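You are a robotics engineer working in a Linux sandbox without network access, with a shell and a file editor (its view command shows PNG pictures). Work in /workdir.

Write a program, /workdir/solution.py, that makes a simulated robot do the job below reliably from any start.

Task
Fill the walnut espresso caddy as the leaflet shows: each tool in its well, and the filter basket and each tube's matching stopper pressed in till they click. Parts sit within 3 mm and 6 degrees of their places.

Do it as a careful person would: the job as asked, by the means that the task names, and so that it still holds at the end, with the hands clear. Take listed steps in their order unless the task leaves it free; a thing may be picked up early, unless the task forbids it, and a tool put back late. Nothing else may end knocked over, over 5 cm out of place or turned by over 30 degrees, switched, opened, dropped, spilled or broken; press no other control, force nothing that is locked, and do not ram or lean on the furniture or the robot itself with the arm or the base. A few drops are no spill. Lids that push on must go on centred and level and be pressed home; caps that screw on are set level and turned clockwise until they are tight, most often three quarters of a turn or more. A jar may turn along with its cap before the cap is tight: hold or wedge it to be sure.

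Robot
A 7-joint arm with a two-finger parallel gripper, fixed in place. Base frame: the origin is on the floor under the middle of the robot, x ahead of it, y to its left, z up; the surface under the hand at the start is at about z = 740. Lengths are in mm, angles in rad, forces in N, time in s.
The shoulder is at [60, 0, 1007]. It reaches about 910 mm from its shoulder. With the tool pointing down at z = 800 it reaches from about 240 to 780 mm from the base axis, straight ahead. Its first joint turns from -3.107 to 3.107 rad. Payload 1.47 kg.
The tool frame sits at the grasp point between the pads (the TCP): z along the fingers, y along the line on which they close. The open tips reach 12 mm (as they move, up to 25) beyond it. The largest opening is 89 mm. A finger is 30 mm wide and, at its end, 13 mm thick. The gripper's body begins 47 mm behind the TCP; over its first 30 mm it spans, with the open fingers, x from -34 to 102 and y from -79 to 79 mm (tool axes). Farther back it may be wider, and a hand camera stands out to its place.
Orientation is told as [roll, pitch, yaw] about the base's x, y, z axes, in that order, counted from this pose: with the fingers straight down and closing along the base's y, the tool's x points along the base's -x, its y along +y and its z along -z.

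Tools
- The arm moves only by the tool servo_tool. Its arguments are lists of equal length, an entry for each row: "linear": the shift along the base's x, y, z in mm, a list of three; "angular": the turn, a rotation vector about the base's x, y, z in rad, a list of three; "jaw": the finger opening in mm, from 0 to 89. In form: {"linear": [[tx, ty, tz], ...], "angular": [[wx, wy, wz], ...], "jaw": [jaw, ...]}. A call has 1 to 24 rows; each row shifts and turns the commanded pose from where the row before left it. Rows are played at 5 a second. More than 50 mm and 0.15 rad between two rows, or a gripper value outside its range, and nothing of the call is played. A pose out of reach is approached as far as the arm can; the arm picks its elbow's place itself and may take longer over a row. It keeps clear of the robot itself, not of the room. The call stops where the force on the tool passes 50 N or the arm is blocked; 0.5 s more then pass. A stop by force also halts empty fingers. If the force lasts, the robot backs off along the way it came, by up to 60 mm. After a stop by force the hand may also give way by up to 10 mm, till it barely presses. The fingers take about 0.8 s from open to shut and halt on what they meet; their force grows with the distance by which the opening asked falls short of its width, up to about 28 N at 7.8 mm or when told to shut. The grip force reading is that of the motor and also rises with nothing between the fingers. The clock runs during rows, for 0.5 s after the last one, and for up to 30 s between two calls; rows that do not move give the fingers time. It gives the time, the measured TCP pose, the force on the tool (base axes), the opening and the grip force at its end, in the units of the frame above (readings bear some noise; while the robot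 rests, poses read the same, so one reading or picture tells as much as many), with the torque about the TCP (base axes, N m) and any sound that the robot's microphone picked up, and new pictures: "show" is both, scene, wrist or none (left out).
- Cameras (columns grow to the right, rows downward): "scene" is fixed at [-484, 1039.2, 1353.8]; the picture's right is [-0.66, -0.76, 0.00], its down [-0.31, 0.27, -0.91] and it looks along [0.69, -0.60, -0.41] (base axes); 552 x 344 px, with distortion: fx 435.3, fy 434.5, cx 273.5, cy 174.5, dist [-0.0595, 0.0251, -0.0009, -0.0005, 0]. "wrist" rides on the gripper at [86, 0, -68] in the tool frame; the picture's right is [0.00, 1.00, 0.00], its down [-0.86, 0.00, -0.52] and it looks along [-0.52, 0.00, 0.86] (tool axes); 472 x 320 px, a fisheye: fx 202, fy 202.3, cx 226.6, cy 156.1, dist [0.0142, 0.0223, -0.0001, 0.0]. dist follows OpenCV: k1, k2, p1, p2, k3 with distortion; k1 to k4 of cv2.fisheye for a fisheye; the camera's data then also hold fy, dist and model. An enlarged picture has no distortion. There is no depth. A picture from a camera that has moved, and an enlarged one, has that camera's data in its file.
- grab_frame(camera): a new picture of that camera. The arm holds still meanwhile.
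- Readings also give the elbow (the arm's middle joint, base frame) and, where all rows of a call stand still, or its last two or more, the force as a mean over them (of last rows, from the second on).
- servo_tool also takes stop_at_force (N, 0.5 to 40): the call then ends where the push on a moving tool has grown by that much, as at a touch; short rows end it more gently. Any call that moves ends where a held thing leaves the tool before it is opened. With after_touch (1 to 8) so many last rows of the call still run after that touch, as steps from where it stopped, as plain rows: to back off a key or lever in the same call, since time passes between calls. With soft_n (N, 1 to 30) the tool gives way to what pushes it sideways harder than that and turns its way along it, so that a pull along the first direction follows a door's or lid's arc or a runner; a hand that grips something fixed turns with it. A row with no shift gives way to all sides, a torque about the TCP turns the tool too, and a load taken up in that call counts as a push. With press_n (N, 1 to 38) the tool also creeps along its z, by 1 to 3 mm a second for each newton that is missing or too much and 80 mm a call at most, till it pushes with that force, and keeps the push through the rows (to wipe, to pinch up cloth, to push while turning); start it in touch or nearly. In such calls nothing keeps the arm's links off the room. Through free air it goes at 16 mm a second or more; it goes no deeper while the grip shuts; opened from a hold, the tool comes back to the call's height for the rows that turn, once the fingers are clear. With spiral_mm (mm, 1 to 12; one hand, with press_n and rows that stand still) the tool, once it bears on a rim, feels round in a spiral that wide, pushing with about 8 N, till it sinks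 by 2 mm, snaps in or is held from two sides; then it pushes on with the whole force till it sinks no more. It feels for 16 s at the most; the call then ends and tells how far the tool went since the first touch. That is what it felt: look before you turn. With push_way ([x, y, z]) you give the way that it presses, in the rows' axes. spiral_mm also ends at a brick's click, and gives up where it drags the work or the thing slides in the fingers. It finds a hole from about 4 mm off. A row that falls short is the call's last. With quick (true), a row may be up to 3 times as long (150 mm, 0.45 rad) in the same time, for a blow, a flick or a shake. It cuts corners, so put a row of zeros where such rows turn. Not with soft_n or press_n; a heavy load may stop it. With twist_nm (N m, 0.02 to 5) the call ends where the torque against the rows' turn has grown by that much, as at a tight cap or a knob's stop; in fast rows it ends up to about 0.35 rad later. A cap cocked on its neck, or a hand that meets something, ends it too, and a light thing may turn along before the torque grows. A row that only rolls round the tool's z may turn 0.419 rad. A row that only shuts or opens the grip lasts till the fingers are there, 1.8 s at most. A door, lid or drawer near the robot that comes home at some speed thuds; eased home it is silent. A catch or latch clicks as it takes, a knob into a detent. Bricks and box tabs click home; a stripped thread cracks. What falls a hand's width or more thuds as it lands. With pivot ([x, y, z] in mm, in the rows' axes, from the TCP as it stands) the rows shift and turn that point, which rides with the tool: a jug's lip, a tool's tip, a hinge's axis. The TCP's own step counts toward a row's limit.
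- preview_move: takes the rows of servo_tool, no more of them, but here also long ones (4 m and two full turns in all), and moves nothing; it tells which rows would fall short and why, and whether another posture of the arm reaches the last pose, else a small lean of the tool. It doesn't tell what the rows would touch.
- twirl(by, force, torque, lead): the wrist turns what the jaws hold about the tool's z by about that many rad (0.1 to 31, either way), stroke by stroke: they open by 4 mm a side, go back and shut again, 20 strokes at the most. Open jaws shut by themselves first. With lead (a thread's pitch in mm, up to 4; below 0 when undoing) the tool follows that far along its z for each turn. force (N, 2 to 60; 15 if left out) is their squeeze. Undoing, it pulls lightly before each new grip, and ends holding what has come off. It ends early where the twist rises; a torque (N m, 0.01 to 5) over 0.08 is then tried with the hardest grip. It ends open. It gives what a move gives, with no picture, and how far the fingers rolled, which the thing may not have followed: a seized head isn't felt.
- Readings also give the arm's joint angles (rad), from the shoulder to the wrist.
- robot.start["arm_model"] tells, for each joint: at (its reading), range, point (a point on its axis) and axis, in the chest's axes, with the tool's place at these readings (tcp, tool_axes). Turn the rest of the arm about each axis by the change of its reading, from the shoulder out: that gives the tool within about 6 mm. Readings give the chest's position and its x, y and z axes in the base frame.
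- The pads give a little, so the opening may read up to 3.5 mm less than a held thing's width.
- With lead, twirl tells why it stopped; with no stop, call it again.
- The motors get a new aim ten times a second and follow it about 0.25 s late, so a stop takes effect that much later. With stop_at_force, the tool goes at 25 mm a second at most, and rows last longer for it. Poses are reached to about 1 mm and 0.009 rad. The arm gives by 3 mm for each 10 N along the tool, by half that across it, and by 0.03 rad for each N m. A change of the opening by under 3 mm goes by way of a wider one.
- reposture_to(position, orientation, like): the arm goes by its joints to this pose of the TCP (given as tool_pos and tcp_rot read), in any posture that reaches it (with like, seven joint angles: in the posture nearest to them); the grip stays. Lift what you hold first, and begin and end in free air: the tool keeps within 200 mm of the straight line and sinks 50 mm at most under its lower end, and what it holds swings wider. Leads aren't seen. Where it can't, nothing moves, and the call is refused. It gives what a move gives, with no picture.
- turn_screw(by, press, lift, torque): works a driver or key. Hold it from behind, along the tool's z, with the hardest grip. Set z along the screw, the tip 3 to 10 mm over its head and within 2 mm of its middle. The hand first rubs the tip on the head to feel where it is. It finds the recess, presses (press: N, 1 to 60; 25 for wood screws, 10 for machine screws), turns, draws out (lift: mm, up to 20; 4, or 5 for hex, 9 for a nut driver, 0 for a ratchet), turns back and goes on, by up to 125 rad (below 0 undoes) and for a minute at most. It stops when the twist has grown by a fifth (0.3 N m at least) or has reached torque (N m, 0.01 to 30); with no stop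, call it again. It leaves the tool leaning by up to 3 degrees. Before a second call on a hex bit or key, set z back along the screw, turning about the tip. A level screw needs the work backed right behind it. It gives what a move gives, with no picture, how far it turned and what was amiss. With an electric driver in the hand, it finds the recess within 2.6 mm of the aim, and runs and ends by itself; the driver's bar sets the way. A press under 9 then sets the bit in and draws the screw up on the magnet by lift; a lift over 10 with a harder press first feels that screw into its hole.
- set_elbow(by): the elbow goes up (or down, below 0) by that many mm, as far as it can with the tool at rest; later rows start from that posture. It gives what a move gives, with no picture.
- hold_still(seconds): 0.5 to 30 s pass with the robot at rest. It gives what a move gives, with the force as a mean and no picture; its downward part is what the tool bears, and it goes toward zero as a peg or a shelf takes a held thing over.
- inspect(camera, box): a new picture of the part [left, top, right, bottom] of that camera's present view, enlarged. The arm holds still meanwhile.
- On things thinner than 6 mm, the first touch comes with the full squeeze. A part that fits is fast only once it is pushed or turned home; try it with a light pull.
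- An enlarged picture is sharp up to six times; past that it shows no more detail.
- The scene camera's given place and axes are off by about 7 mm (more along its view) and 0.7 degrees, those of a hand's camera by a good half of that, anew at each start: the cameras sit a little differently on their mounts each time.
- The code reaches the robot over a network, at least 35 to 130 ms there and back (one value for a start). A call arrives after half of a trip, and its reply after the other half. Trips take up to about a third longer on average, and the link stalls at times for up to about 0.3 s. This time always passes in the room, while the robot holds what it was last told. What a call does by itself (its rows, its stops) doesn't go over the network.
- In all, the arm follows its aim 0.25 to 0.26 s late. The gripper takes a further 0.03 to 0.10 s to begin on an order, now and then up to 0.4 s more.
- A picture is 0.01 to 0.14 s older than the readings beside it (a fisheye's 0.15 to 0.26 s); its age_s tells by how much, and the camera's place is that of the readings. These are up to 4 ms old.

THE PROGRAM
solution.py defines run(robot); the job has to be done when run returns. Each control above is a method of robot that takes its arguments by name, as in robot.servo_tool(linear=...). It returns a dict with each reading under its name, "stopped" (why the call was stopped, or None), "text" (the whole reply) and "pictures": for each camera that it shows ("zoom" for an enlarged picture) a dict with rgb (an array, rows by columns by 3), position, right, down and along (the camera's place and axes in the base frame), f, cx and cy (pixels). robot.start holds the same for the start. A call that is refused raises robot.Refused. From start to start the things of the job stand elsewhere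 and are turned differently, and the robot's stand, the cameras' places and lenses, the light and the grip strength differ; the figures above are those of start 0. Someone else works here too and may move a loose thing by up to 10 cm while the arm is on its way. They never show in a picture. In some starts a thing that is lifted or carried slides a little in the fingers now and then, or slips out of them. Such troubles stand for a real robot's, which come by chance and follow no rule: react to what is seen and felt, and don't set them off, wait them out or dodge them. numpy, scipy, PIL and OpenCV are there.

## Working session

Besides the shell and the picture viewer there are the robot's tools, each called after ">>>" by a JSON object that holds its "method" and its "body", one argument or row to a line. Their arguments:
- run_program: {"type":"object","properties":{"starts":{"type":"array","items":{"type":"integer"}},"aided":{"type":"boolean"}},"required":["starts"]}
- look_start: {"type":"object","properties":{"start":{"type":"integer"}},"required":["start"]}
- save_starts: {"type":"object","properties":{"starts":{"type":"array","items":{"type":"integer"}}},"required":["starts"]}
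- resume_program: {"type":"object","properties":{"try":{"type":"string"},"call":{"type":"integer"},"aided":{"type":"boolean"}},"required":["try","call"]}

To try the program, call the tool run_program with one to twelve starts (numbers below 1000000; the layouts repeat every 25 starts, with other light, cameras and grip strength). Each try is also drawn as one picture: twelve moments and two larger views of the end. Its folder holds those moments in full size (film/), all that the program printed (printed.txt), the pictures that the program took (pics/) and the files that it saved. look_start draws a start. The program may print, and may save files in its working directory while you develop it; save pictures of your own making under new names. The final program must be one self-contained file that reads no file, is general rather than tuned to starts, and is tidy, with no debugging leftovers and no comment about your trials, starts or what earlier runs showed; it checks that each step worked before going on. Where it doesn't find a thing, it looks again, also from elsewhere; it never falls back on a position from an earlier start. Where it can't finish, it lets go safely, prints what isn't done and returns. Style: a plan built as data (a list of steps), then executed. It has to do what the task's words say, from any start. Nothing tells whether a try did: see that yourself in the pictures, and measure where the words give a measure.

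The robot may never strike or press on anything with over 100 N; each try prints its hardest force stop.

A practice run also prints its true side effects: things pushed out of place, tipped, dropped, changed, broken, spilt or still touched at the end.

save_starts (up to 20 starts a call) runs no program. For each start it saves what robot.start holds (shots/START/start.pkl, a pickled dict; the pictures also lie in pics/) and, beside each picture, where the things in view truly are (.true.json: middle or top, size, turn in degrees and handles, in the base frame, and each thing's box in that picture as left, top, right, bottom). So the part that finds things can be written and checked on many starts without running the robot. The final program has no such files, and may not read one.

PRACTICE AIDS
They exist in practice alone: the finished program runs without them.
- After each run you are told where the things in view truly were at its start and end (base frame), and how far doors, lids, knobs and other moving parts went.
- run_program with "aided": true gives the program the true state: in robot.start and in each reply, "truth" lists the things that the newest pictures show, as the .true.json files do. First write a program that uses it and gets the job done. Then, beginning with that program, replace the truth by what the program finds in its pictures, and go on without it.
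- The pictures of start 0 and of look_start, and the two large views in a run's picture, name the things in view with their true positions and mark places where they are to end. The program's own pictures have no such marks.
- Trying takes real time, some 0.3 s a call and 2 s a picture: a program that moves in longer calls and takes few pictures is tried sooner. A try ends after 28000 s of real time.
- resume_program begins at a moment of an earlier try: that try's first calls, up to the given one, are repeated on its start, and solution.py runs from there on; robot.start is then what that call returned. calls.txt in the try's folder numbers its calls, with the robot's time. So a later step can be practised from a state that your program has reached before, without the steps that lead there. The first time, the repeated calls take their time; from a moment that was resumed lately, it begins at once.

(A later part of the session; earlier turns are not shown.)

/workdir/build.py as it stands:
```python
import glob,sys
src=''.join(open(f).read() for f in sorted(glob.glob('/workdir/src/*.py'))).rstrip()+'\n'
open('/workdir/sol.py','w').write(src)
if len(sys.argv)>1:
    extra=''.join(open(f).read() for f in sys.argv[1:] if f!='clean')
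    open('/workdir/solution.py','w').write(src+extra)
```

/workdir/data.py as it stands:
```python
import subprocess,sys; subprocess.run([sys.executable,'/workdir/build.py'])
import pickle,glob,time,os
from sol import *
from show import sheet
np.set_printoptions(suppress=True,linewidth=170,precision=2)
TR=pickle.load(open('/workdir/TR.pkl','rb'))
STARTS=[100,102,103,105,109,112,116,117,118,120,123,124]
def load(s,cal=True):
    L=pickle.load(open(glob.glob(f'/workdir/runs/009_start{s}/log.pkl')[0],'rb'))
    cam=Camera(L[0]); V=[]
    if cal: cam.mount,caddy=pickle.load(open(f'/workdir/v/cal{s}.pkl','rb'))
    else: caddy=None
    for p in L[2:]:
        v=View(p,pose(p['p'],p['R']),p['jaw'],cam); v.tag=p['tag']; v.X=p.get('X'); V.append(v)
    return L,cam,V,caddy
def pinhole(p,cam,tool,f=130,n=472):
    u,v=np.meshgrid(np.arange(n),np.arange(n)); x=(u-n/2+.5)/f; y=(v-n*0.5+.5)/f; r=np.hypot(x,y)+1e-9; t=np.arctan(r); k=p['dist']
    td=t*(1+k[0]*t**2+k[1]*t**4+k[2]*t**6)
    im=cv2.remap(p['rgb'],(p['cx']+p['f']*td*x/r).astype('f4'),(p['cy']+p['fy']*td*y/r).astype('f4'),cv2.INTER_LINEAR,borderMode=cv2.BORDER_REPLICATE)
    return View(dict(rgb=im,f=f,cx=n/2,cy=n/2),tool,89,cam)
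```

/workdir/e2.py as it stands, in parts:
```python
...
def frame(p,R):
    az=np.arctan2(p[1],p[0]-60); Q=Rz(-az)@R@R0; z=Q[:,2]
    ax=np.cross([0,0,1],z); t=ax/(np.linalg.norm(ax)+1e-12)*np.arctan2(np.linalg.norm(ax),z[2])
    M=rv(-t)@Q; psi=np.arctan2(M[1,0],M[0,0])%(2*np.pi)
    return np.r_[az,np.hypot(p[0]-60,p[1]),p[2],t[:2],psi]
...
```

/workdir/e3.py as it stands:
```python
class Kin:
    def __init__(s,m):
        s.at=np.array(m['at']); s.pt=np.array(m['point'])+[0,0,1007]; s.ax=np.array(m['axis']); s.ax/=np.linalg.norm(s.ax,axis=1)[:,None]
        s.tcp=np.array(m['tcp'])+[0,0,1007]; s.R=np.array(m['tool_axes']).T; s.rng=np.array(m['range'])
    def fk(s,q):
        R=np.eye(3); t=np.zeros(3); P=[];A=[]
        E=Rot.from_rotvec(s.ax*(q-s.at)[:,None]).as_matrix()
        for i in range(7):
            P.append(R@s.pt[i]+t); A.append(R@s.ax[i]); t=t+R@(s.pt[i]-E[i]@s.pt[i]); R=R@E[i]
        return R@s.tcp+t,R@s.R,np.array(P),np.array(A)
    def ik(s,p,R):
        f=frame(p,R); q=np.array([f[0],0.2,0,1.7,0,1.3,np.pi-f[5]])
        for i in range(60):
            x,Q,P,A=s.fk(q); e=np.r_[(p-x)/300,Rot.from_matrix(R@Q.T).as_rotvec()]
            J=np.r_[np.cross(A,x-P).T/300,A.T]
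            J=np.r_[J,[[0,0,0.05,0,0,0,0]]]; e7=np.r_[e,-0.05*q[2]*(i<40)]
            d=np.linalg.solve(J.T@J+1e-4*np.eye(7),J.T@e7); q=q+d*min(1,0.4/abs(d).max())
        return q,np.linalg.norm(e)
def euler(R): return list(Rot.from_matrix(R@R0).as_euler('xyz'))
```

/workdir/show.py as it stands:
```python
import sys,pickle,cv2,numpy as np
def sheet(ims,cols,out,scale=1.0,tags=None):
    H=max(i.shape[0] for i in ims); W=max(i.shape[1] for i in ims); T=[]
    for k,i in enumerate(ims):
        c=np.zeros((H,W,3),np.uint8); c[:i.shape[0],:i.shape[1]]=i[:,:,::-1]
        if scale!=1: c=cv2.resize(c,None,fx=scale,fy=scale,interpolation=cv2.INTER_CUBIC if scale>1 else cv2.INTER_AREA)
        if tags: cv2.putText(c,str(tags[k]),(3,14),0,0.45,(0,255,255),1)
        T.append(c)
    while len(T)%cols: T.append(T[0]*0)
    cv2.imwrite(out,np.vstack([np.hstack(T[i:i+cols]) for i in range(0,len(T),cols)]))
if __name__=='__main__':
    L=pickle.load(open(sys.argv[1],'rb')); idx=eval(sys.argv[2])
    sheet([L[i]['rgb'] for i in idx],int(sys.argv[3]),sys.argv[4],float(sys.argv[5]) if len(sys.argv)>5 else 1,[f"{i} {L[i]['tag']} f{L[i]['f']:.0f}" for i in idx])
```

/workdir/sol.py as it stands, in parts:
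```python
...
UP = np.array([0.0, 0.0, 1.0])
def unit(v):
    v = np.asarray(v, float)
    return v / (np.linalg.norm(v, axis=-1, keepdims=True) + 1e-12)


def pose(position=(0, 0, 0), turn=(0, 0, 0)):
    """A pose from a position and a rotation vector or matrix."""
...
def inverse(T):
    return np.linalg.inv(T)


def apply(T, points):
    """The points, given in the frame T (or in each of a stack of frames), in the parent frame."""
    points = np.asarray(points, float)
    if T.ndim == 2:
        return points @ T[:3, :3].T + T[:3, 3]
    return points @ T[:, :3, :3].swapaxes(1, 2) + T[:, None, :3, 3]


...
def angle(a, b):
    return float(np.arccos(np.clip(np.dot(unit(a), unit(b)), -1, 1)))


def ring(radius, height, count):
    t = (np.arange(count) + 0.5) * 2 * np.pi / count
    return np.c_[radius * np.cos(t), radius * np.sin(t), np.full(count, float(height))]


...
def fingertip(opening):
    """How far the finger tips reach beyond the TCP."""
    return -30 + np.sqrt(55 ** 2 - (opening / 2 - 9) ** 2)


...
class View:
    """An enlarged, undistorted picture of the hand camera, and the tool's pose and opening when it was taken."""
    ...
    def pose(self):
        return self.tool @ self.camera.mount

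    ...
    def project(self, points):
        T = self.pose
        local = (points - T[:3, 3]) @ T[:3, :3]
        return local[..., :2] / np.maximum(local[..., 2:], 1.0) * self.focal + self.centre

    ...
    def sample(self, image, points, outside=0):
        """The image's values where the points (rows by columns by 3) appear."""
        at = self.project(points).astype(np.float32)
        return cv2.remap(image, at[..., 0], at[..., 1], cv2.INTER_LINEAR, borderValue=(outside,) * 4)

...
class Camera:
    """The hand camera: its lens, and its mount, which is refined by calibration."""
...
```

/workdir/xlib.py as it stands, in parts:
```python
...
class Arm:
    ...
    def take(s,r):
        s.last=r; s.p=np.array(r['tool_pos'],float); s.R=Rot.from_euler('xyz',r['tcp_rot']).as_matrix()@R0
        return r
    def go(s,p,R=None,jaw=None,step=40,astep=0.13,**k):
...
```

View /workdir/v/a.png

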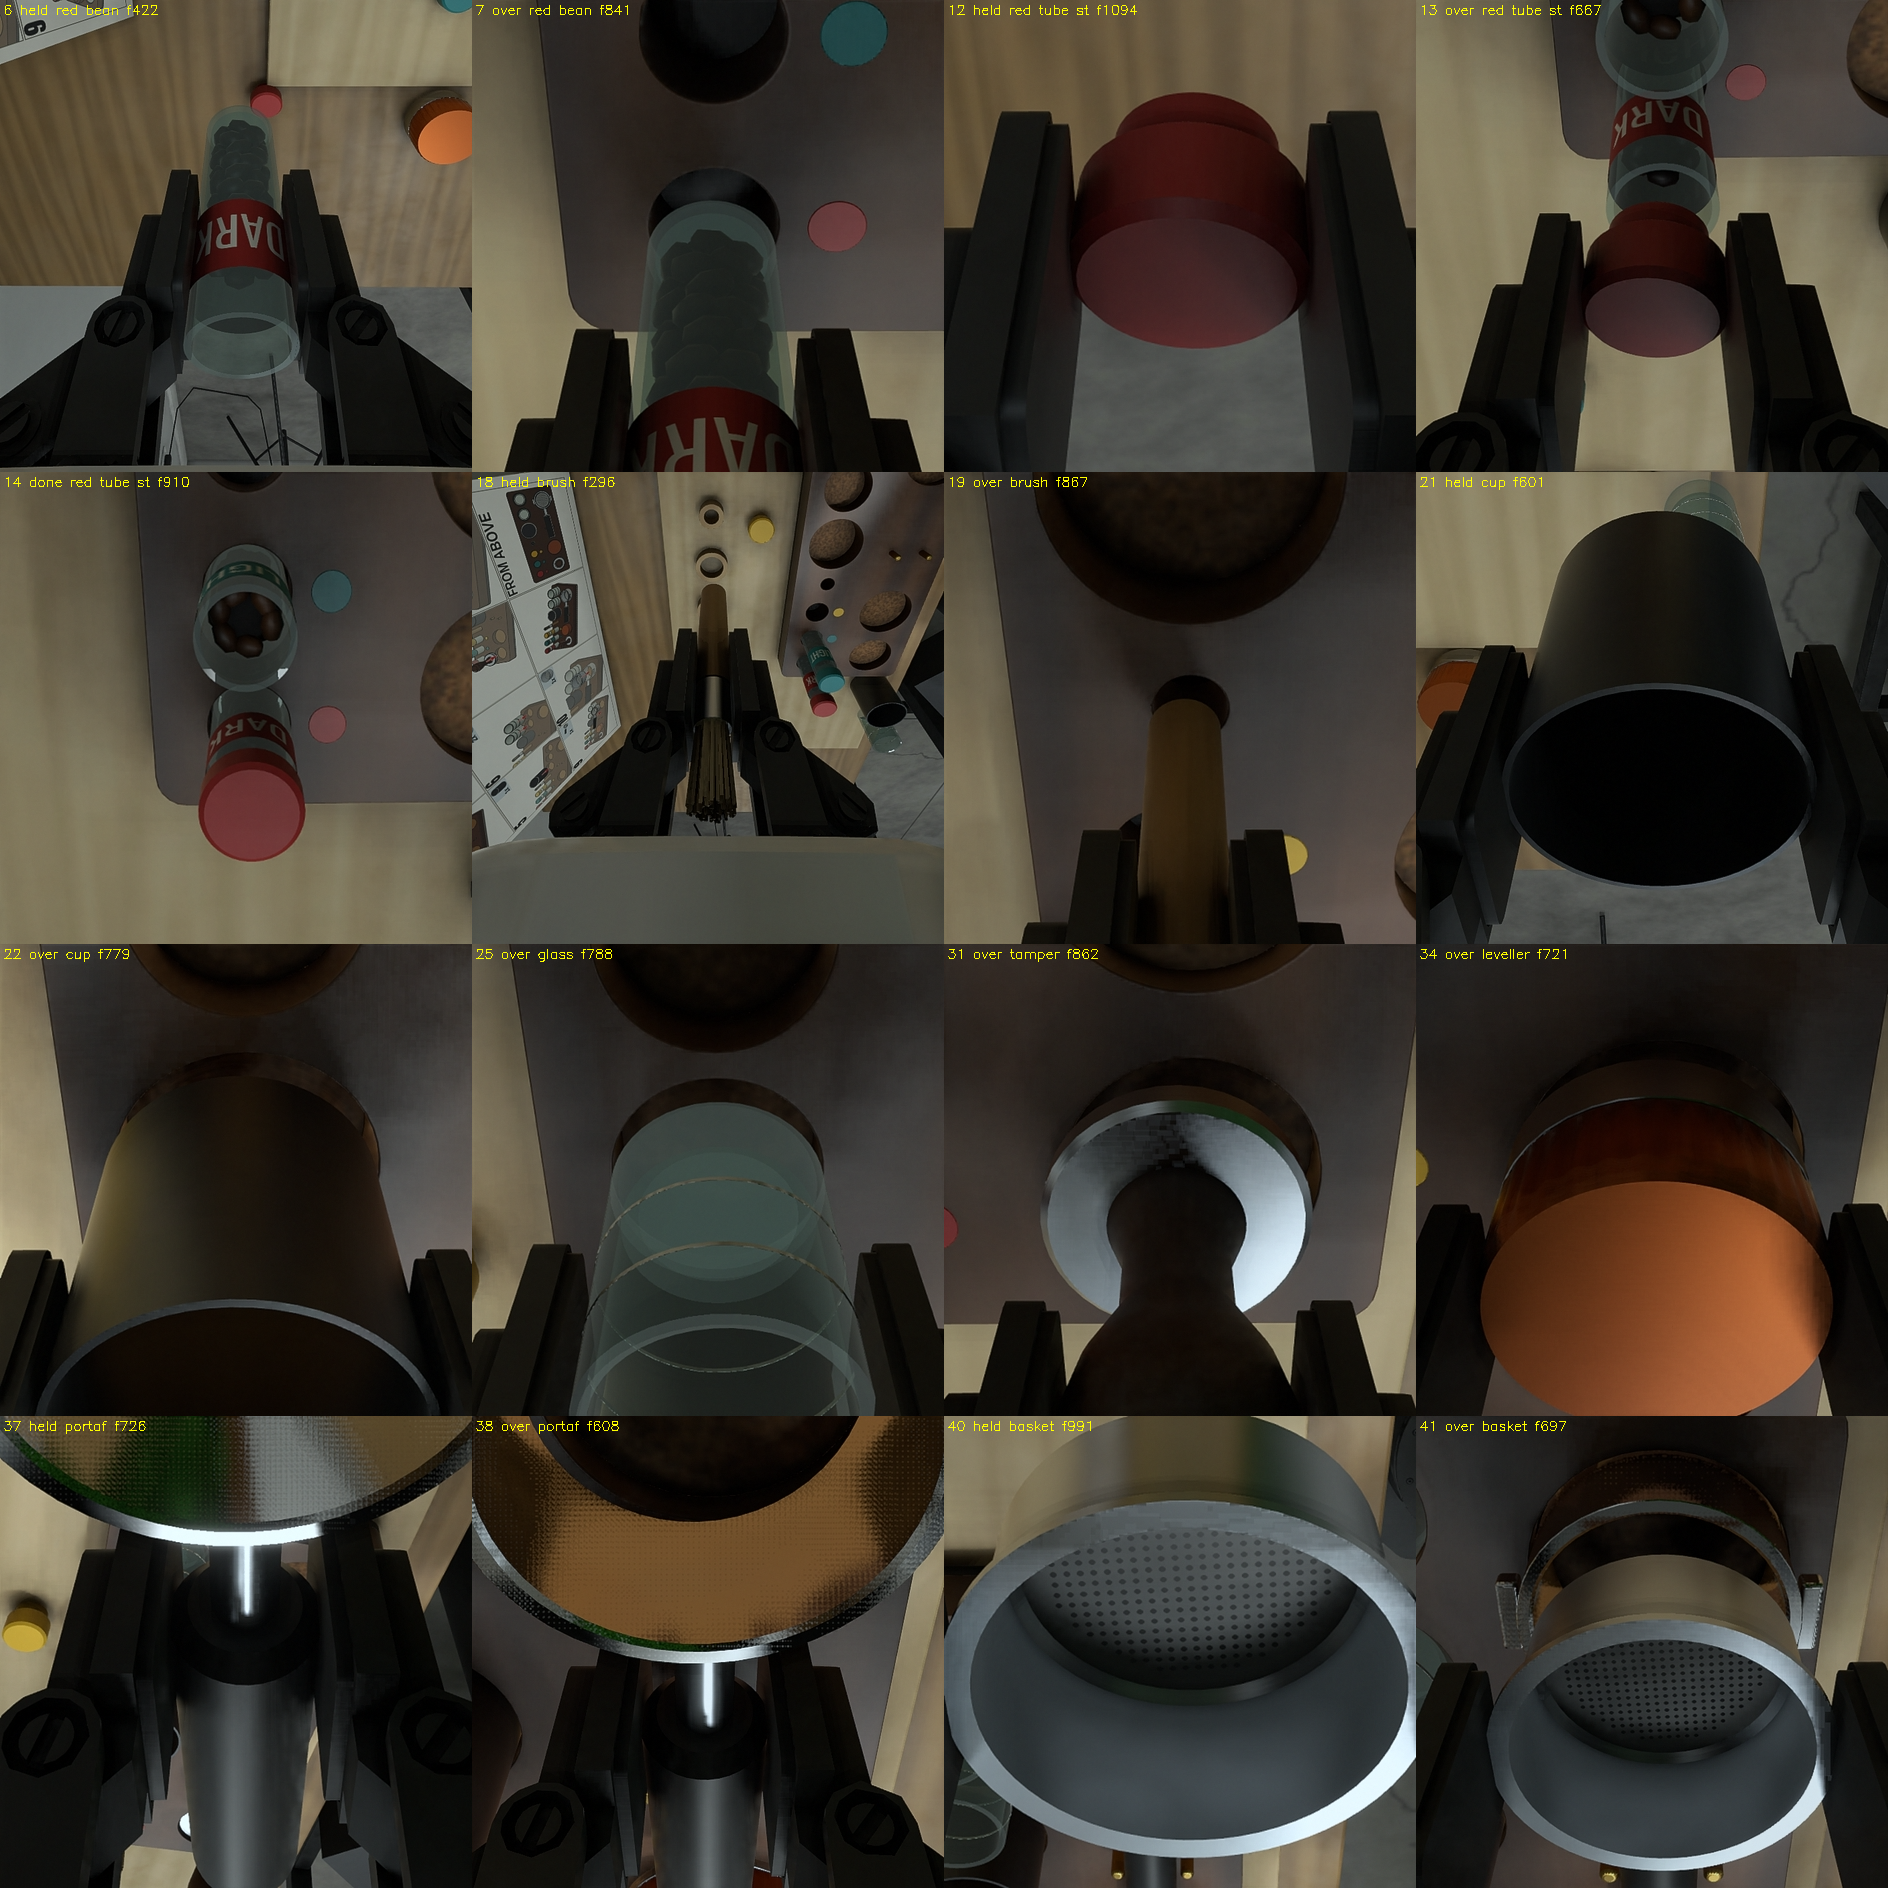

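```bash
cd /workdir && sed -e 's/{"joints allow[^]]*\]//; s/stopped in row \([0-9]*\): the force on.*/STOPF\1/; s/"joints allow[^]]*\]//' runs/010_start7/printed.txt | grep  "^   \|^\[(\|^[a-z ]* {" | grep -v "  down\|  lift\|  over" | cut -c1-200 | tail -52 | head -42; grep -o "heard[^,}]*" runs/010_start7/printed.txt; tail -30 runs/010_start7/calls.txt | cut -c1-150; python3 show.py runs/010_start7/log.pkl "[36,39,42]" 3 v/a.png 1.3
```

```text
   spiral p [85.8 39.6 43.3] F [-1.7, 1.7, 5.9] M [0.09, 0.17, 0.01] w 42.0 27.1 None {'mean force': [-1.53, -0.46, 6.85], , 'the tool went since the first touch': [0.2, -0.7, 0.0]}
   foot -15.4
   open p [87.7 36.6 39.5] F [0.0, 0.3, 0.8] M [0.05, 0.01, -0.01] w 53.9 0.1 None }
[([520.0, 132.0, 794.0], 0), ([692.0, 116.0, 780.0], 0)] [520.5 131.8 781.4]
glass {'name': 'shot glass', 'centre': [692.0, 116.0, 780.0], 'size': [42.0, 42.0, 56.0], 'yaw': -31.0, 'tilt': 0, 'foot_top_z': [752.0, 808.0]}
   shut p [217.8 151.   26.9] F [-0.8, 0.3, 2.4] M [0.02, 0.04, 0.0] w 42.3 27.7 None }
   hold p [217.1 150.4 219.1] F [-0.5, 0.8, -0.5] M [0.0, 0.02, 0.0] w 42.3 28.0 None {'mean force': [-0.07, -0.05, -0.71]}
   touch p [134.2  40.4  41. ] F [-0.6, 0.0, 1.2] M [0.0, -0.01, -0.01] w 42.3 27.6 STOPF10
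   foot -17.7
   spiral p [134.1  41.   40.9] F [-2.0, 3.0, 7.0] M [0.28, 0.02, 0.06] w 42.3 28.1 None {'mean force': [0.52, -1.1, 6.83], , 'the tool went since the first touch': [0.4, 0.7, -0.1]}
   foot -17.8
   open p [135.7  39.3  36.6] F [-0.1, 0.2, -0.4] M [0.02, 0.0, 0.02] w 53.8 0.1 None }
[([520.0, 132.0, 794.0], 0), ([555.0, 98.0, 794.0], 0)] [555.2  97.2 781.4]
tamper {'name': 'coffee tamper', 'centre': [411.0, 445.0, 789.0], 'size': [51.0, 51.0, 74.0], 'yaw': 35.0, 'tilt': 0, 'foot_top_z': [752.0, 825.0]}
   shut p [-213.4  183.7   44.3] F [0.1, 0.3, -0.1] M [0.0, 0.01, -0.01] w 33.5 27.9 None }
   hold p [-213.1  183.6  219.2] F [0.8, -0.1, -2.4] M [0.01, 0.03, -0.02] w 33.5 28.0 None {'mean force': [0.16, 0.03, -2.02]}
   touch p [-124.3  -34.3   74. ] F [0.4, 1.0, 0.2] M [-0.02, -0.06, 0.02] w 33.5 28.3 STOPF5
   foot -0.7
   spiral p [-125.   -35.8   62.2] F [-0.1, 0.1, 0.2] M [0.01, 0.02, -0.01] w 33.5 28.2 stopped in row 6: it sank and bears again, or is held from two sides; the commanded pose is now the measured one
   foot -12.5
   open p [-124.8  -36.    62.1] F [-0.7, 0.0, -0.7] M [0.01, 0.0, 0.04] w 42.3 0.1 None }
[([318.0, 226.0, 807.0], 0)] [319.5 226.3 781.4]
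leveller {'name': 'copper coffee leveller', 'centre': [185.0, 506.0, 757.0], 'size': [57.0, 57.0, 34.0], 'yaw': -6.0, 'tilt': 0, 'foot_top_z': [740.0, 774.0]}
   shut p [-418.3   67.7    1.4] F [-0.3, -0.5, 2.6] M [-0.08, -0.02, 0.0] w 56.5 27.6 None }
   hold p [-419.    67.6  218.6] F [0.9, 0.1, -1.7] M [0.0, 0.01, 0.01] w 56.5 28.1 None {'mean force': [0.27, 0.23, -2.79]}
   touch p [-55.9 -34.5  43.1] F [-1.3, 0.6, -2.1] M [-0.01, 0.01, 0.02] w 56.5 27.7 STOPF5
   foot -0.3
   spiral p [-57.2 -36.2  31.1] F [-0.1, -0.4, -1.5] M [0.01, 0.0, 0.0] w 56.5 27.6 stopped in row 6: it sank and bears again, or is held from two sides; the commanded pose is now the measured one {'m
   foot -12.3
   open p [-57.4 -35.9  31.1] F [-0.4, -0.3, 0.3] M [0.01, -0.03, -0.01] w 69.5 0.1 None }
[([367.0, 178.0, 787.0], 0)] [367.7 178.3 781.4]
portaf {'name': 'portafilter', 'centre': [706.0, -43.0, 766.0], 'size': [168.0, 70.0, 34.0], 'yaw': -32.0, 'tilt': 6, 'foot_top_z': [741.0, 792.0]}
   shut p [334.9  45.8  -3.6] F [-1.9, 0.4, 3.8] M [-0.16, -0.06, -0.06] w 22.5 27.5 None }
   hold p [334.9  45.6 217.6] F [-0.2, 0.2, -2.2] M [-0.01, -0.01, -0.02] w 22.5 28.1 None {'mean force': [0.14, 0.16, -2.73]}
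   touch p [ 59.3 -34.5  25.9] F [0.7, 0.5, -2.2] M [-0.05, -0.01, 0.0] w 22.5 27.9 STOPF4
   foot 0.7
   spiral p [ 57.4 -35.4  26. ] F [0.5, -5.1, 7.1] M [-0.29, 0.0, -0.02] w 22.5 27.9 None {'mean force': [-0.88, -0.79, 5.12], , 'the tool went since the first touch': [-2.1, 0.6, 0.0]}
   foot 0.8
   open p [ 57.6 -33.3  25.3] F [2.3, -3.4, 6.8] M [-0.24, -0.01, 0.05] w 34.1 1.3 None }
[([453.0, 93.0, 789.0], 1)] [449.5  96.8 781.4]
basket {'name': 'filter basket', 'centre': [629.0, -112.0, 765.0], 'size': [59.0, 59.0, 26.0], 'yaw': 49.0, 'tilt': 0, 'foot_top_z': [752.0, 778.0]}
   shut p [335.4 -55.3  10.3] F [0.5, -0.2, -0.8] M [-0.04, -0.01, -0.03] w 58.8 27.6 None }
heard': 'snap'
heard': 'snap'
232 430.3 s inspect
233 431.8 s servo_tool
234 448.8 s servo_tool
235 450.6 s servo_tool
236 452.2 s servo_tool
237 453.3 s hold_still
238 453.4 s inspect
239 454.9 s servo_tool
240 456.6 s reposture_to
241 457.7 s hold_still
242 463.5 s servo_tool
243 464.9 s servo_tool
244 466.7 s servo_tool
245 467.8 s hold_still
246 467.9 s inspect
247 470.4 s reposture_to
248 471.5 s hold_still
249 472.7 s servo_tool
250 473.8 s hold_still
251 473.9 s inspect
252 477.0 s servo_tool
253 478.8 s servo_tool
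254 480.6 s servo_tool
255 482.5 s servo_tool
256 484.3 s servo_tool
257 486.1 s servo_tool
258 488.8 s servo_tool
259 489.9 s servo_tool
260 491.0 s hold_still
261 491.1 s inspect
```

View /workdir/v/a.png

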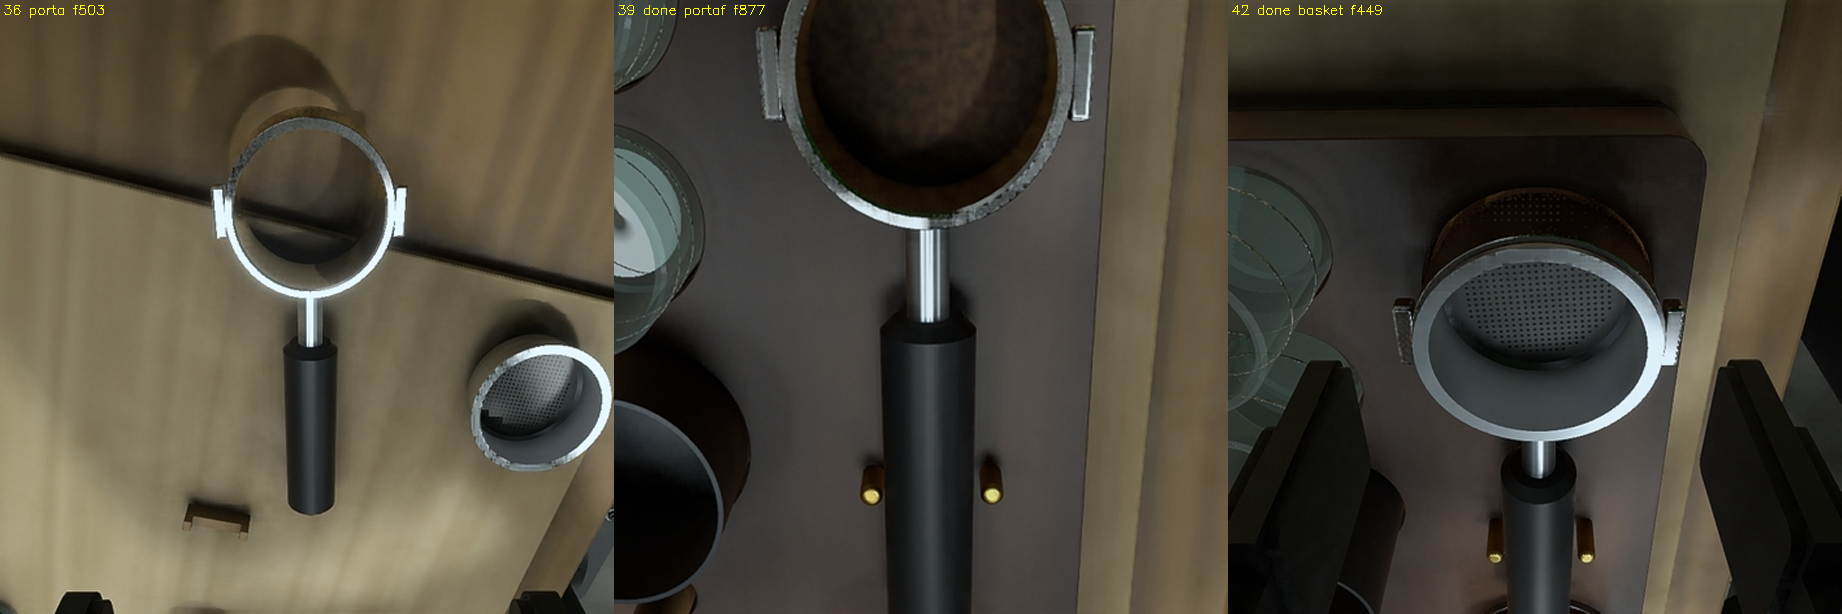

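```bash
cd /workdir && cat > p2.py <<'EOF'
def run(robot):
    a=Arm.__new__(Arm); a.r=robot; a.take(robot.hold_still(seconds=0.5)); a.jaw=46; a.log=[]
    def info(tag,r): print('  ',tag,a.p,'F',r['wrist_force'],r.get('mean force'),'w',r['grip_width'],(r['stopped'] or '')[:60],r.get('heard'),r['clock'])
    def truth():
        r=robot.inspect(camera='wrist',box=[130,100,330,300]); print([(t['name'],t['centre'],t['tilt'],t['foot_top_z']) for t in r['truth'] if 'filter' in t['name']])
    G=np.array([490.9,55.4,0]); R=a.R
    info('over',a.go(G+[0,0,807+fingertip(46)+12],R)); truth()
    info('touch',a.go(a.p-[0,0,20],R,step=2,stop_at_force=3)); print('tip',a.p[2]-fingertip(46))
    for f in (5,10,15,20,25,30,36):
        r=a.take(robot.servo_tool(linear=[[0,0,0]]*6,angular=[[0,0,0]]*6,jaw=[46]*6,press_n=f)); info('press %d'%f,r)
        if r.get('heard'): print(r['text']); break
    r=a.take(robot.servo_tool(linear=[[0,0,5]]*8,angular=[[0,0,0]]*8,jaw=[46]*8)); info('up',r); truth()
EOF
python3 build.py xlib.py e2.py e3.py p2.py
```

```text
(no output)
```

>>> {"method": "resume_program", "body": {
  "try": "010_start7",
  "call": 261,
  "aided": true
}}

```text
start 7: the program ran to its end; ended at 531 s after 10 calls; force stops 0; side effects: ec basket is still touched; picture: runs/011_start7/film.png
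truly, at the start (base frame, mm): yellow bean tube middle [661.0, 196.0, 794.0], turned 27.0 degrees; red bean tube middle [387.0, 554.0, 782.0], turned 136.0 degrees; teal bean tube middle [753.0, 86.0, 794.0], turned 153.0 degrees; basket brush middle [589.0, 243.0, 806.0], turned -45.0 degrees; black dosing cup middle [237.0, 261.0, 781.0], turned 30.0 degrees; shot glass middle [171.0, 294.0, 780.0], turned 146.0 degrees; shot glass middle [692.0, 116.0, 780.0], turned -31.0 degrees; coffee tamper middle [411.0, 445.0, 789.0], turned 35.0 degrees; copper coffee leveller middle [185.0, 506.0, 757.0], turned -6.0 degrees; portafilter middle [706.0, -43.0, 766.0], turned -32.0 degrees; yellow tube stopper middle [542.0, 216.0, 762.0], turned 102.0 degrees; red tube stopper middle [313.0, 597.0, 752.0], turned 22.0 degrees; teal tube stopper middle [285.0, 438.0, 762.0], turned -81.0 degrees; filter basket middle [629.0, -112.0, 765.0], turned 49.0 degrees; walnut espresso caddy middle [432.0, 164.0, 774.0], turned -45.0 degrees; espresso caddy board middle [476.0, 207.0, 756.0], turned -45.0 degrees
truly, at the end (base frame, mm): yellow bean tube middle [661.0, 196.0, 794.0], turned 27.0 degrees; red bean tube middle [369.0, 291.0, 800.0], turned 135.0 degrees; teal bean tube middle [397.0, 263.0, 800.0], turned 157.0 degrees; basket brush middle [449.0, 204.0, 812.0], turned -36.0 degrees; black dosing cup middle [481.0, 172.0, 791.0], turned 30.0 degrees; shot glass middle [520.0, 132.0, 794.0], turned 150.0 degrees; shot glass middle [555.0, 97.0, 794.0], turned -28.0 degrees; coffee tamper middle [321.0, 227.0, 807.0], turned 35.0 degrees; copper coffee leveller middle [369.0, 179.0, 787.0], turned -1.0 degrees; portafilter middle [453.0, 93.0, 790.0], turned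 -44.0 degrees; yellow tube stopper middle [542.0, 217.0, 762.0], turned 102.0 degrees; red tube stopper middle [369.0, 291.0, 845.0], turned 20.0 degrees; teal tube stopper middle [397.0, 263.0, 845.0], turned -79.0 degrees; filter basket middle [491.0, 56.0, 792.0], turned 51.0 degrees; walnut espresso caddy middle [433.0, 164.0, 774.0], turned -45.0 degrees; espresso caddy board middle [476.0, 208.0, 756.0], turned -45.0 degrees
   over [491.3  53.9 846.5] F [-2.4, -1.2, 8.4] None w 46.3  None 521.0
[('portafilter', [453.0, 93.0, 790.0], 0, [773.0, 806.0]), ('filter basket', [492.0, 55.0, 807.0], 18, [785.0, 828.0])]
STOP stopped in row 2: the force on the tool changed by as much as was asked; the commanded pose now lies on the row's line, as far along as the tool got
   touch [491.2  54.  846.7] F [0.3, -0.2, 2.6] None w 45.9 stopped in row 2: the force on the tool changed by as much a None 522.2
tip 823.5116554121113
   press 5 [490.9  54.4 846.8] F [-0.3, -1.8, 4.8] [-0.57, -0.89, 4.43] w 45.9  None 524.1
   press 10 [491.4  54.3 845.8] F [-3.7, -2.7, 9.3] [-2.65, -1.43, 9.06] w 47.4  None 525.9
   press 15 [490.8  55.5 837.3] F [0.6, 1.3, 0.4] [-4.01, -1.37, 11.61] w 49.1 stopped in row 6: the held thing left the tool; the commande None 528.2
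   press 20 [492.1  55.3 827.7] F [-6.2, -1.6, 21.3] [-3.57, -0.72, 13.27] w 48.2  snap 530.0
clock: 530.0
tool_pos: [492.1, 55.3, 827.7]
tcp_rot: [-0.009, -0.006, 2.359]
wrist_force: [-6.2, -1.6, 21.3]
mean force: [-3.57, -0.72, 13.27]
moment: [-0.27, 0.4, -0.05]
grip_width: 48.2
finger_force: 5.3
joint angles: [0.031, 0.11, 0.093, 2.354, -0.002, 0.674, 0.908]
elbow: [143.1, 7.5, 1291.1]
joints allow a turn about the tool's z of: [2.094, -4.014]
chest position: [-0.2, 0.1, 1006.9]
chest axes: [[1.0, 0.0, 0.0005], [0.0, 1.0, 0.0001], [-0.0005, -0.0001, 1.0]]
heard: snap
   up [491.6  55.4 828.7] F [-0.8, 0.1, 1.9] None w 46.5 stopped in row 4: the held thing left the tool; the commande None 531.2
[('portafilter', [453.0, 93.0, 790.0], 0, [772.0, 807.0]), ('filter basket', [491.0, 56.0, 792.0], 0, [779.0, 805.0])]
```

```bash
cd /workdir
cat > src/e_shape.py <<'EOF'
# ---------------------------------------------------------------------------------------------------- the parts

class Body:
    """A solid of revolution about the z of its frame. The profile lists (radius, height, material up to the next)."""

    def __init__(self, profile, marks=(), frame=np.eye(4)):
        self.frame = frame
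        self.corners = np.array([(0, profile[0][1])] + [p[:2] for p in profile[1:]], float)
        self.materials = [p[2] for p in profile[:-1]]
        self.steps = np.diff(self.corners, axis=0)
        bends = [angle(a, b) > 0.5 for a, b in zip(self.steps, self.steps[1:])]
        self.circles = list(marks) + [tuple(corner) for corner, bend, below, above in zip(
            self.corners[1:], bends, self.materials, self.materials[1:]) if bend or below != above]

    def stations(self, pitch):
        """Evenly spaced places on the profile: radius, height, direction, length and material."""
        for corner, step, material in zip(self.corners, self.steps, self.materials):
            count = int(np.ceil(np.linalg.norm(step) / pitch))
            for k in range(count):
                yield *(corner + step * (k + 0.5) / count), unit(step), np.linalg.norm(step) / count, material

    def skin(self, pitch):
        """Points on the surface, their normals scaled by the area that each stands for, and their materials."""
        points, normals, materials = [], [], []
        for radius, height, (outward, upward), length, material in self.stations(pitch):
            count = max(int(2 * np.pi * radius / pitch), 3)
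            points.append(ring(radius, height, count))
            normals.append(ring(upward, -outward, count) * length * 2 * np.pi * radius / count)
            materials += [material] * count
        return apply(self.frame, np.vstack(points)), np.vstack(normals) @ self.frame[:3, :3].T, materials

    def outline(self, eye, pitch):
        """Points and tangents of the circles, and of the limbs that are seen from the eye."""
        eye = apply(inverse(self.frame), eye)
        points = [ring(radius, height, int(2 * np.pi * radius / pitch)) for radius, height in self.circles]
        tangents = [unit(np.cross(UP, circle)) for circle in points]
        for radius, height, (outward, upward), _, _ in self.stations(pitch):
            grazing = (radius * upward + outward * (eye[2] - height)) / (upward * np.hypot(*eye[:2]) + 1e-9)
            if abs(grazing) < 0.9:
                around = np.arctan2(eye[1], eye[0]) + np.arccos(grazing) * np.array([-1, 1])
                radial = np.c_[np.cos(around), np.sin(around), [0, 0]]
                points.append(radial * radius + UP * height)
                tangents.append(radial * outward + UP * upward)
        return apply(self.frame, np.vstack(points)), np.vstack(tangents) @ self.frame[:3, :3].T

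    def holds(self, points, margin):
        """Which points lie deeper in the solid than the margin."""
        local = (points - self.frame[:3, 3]) @ self.frame[:3, :3]
        radii, heights = self.corners[1:-1].T
        inside = (local[..., 2] > heights[0] + margin) & (local[..., 2] < heights[-1] - margin)
        return inside & (np.hypot(local[..., 0], local[..., 1]) < np.interp(local[..., 2], heights, radii) - margin)


class Shape:
    """A part's form. Its frame lies in the middle of its foot, with z up when it stands."""

    def __init__(self, *bodies, clear=False):
        self.bodies, self.clear, self.round = bodies, clear, len(bodies) == 1
        self.radius, self.height = bodies[0].corners.max(0)
        self.foot = bodies[0].corners[1, 0]
        skins = [body.skin(np.clip(self.radius / 3.5, 4, 7)) for body in bodies]
        self.points, self.normals, self.materials = map(np.concatenate, zip(*skins))
        self.hull = np.vstack([apply(body.frame, ring(*corner, 16)) for body in bodies for corner in body.corners[1:-1]])
        self.middle = (self.hull.min(0) + self.hull.max(0)) / 2
        self.reach = np.linalg.norm(self.hull - self.middle, axis=1).max()

    def hides(self, T, eye, points, margin=0.25):
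        """Which points the part, at the pose T, hides from the eye."""
        eye, points = apply(inverse(T), eye), apply(inverse(T), points)
        rays = unit(eye - points)
        start = np.maximum(((self.middle - points) * rays).sum(1) - self.reach, 0)
        path = points[:, None] + rays[:, None] * (start[:, None] + np.arange(1, 2 * self.reach, 1.5))[..., None]
        return np.any([body.holds(path, margin).any(1) for body in self.bodies], axis=0)

    def outline(self, T, eye, pitch=2.5):
        """Points and tangents of the edges that the part, at the pose T, shows to the eye."""
        outlines = [body.outline(apply(inverse(T), eye), pitch) for body in self.bodies]
        points, tangents = map(np.vstack, zip(*outlines))
        points, tangents = apply(T, points), tangents @ T[:3, :3].T
        seen = ~self.hides(T, eye, points)
        return points[seen], tangents[seen]


def tube(colour):
    return Shape(Body([(0, 0, "beans"), (12.5, 0, "beans"), (12.5, 48, colour), (12.5, 68, "glass"),
                       (12.5, 85, "glass"), (0, 85)]))


def stopper(colour):
    return Shape(Body([(r, z, colour) for r, z in ((0, 0), (8.8, 0), (10.3, 2), (10.3, 9), (13.5, 9), (13.5, 19.5),
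                                                   (12, 21), (0, 21))]))


COLOURS = ("red", "teal", "yellow")
SHAPES = {
    **{f"{colour} tube": tube(colour) for colour in COLOURS},
    **{f"{colour} stopper": stopper(colour) for colour in COLOURS},
    "brush": Shape(Body([(0, 0, "beech"), (7, 0, "beech"), (7, 68, "chrome"), (7, 84, "bristles"), (7, 108, "bristles"),
                         (0, 108)])),
    "cup": Shape(Body([(0, 0, "black"), (26.5, 0, "black"), (26.5, 58, "black"), (0, 58)])),
    "glass": Shape(Body([(0, 0, "glass"), (21, 0, "glass"), (21, 56, "glass"), (0, 56)], marks=[(21, 24), (21, 42)])),
    "tamper": Shape(Body([(0, 0, "chrome"), (25.5, 0, "chrome"), (25.5, 8, "steel"), (13, 9, "walnut"), (9.5, 30, "walnut"),
                          (16.7, 60, "walnut"), (11, 74, "walnut"), (0, 74)])),
    "leveller": Shape(Body([(0, 0, "chrome"), (28.5, 0, "chrome"), (28.5, 12, "copper"), (28.5, 34, "copper"), (0, 34)])),
    "basket": Shape(Body([(0, 0, "chrome"), (26.5, 0, "chrome"), (26.5, 25, "chrome"), (29.5, 25, "chrome"),
                          (29.5, 26, "steel"), (0, 26)], marks=[(25.5, 26)])),
    "portafilter": Shape(Body([(0, 0, "chrome"), (30.5, 0, "chrome"), (30.5, 32, "chrome"), (0, 32)], marks=[(27.3, 32)]),
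                         Body([(0, 30, "chrome"), (5, 30, "chrome"), (5, 50, "black"), (11.2, 50, "black"),
                               (11.2, 137, "black"), (0, 137)], frame=pose((0, 0, 22), (0, -np.pi / 2, 0)))),
}


EOF
cat > ov.py <<'EOF'
from data import *
NAMES={'red bean tube':'red tube','teal bean tube':'teal tube','yellow bean tube':'yellow tube','red tube stopper':'red stopper','teal tube stopper':'teal stopper','yellow tube stopper':'yellow stopper','basket brush':'brush','black dosing cup':'cup','shot glass':'glass','coffee tamper':'tamper','copper coffee leveller':'leveller','filter basket':'basket','portafilter':'portafilter'}
def draw(v,shape,T,im=None,k=2,col=(0,255,0)):
    if im is None: im=cv2.resize(np.clip(255*(v.rgb/255)**0.7,0,255).astype('u1'),None,fx=k,fy=k,interpolation=cv2.INTER_CUBIC)
    P,_=shape.outline(T,v.eye)
    for u in (v.project(P)+0.5)*k-0.5:
        if abs(u).max()<5000: cv2.circle(im,(int(round(u[0])),int(round(u[1]))),1,col,-1)
    return im
def rect(v,T,n,side=0):
    # picture on the plane through the axis facing the eye, 6 px/mm
    a=T[:3,2]; o=T[:3,3]; e=v.eye-o; x=unit(np.cross(e,a))
    u,z=np.meshgrid(np.arange(-35,35,1/6),np.arange(n,-10,-1/6)); return v.sample(v.rgb,o+u[...,None]*x+z[...,None]*a)
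EOF
cat > t2.py <<'EOF'
from ov import *
L=pickle.load(open('runs/010_start7/log.pkl','rb')); cam=Camera(pickle.load(open('shots/7/start.pkl','rb'))['pictures']['wrist']); cam.mount,C=pickle.load(open('runs/010_start7/cal.pkl','rb'))
ims=[]
for i,n,low in [(6,'red tube',45+fingertip(25)),(15,'teal stopper',11+fingertip(27)),(18,'brush',50+fingertip(14)),(21,'cup',35+fingertip(53)),(24,'glass',35+fingertip(42)),(30,'tamper',50+fingertip(30))]:
    p=L[i]; print(p['tag']); v=View(p,pose(p['p'],p['R']),p['jaw'],cam); T=pose(p['p']+p['R'][:,2]*low,p['R']@np.diag([1,-1,-1.]))
    ims.append(draw(v,SHAPES[n],T)[::1,100:-100])
sheet(ims,3,'v/a.png',0.85)
EOF
python3 t2.py
```

```text
held red bean
held teal tube st
held brush
held cup
held glass
held tamper
```

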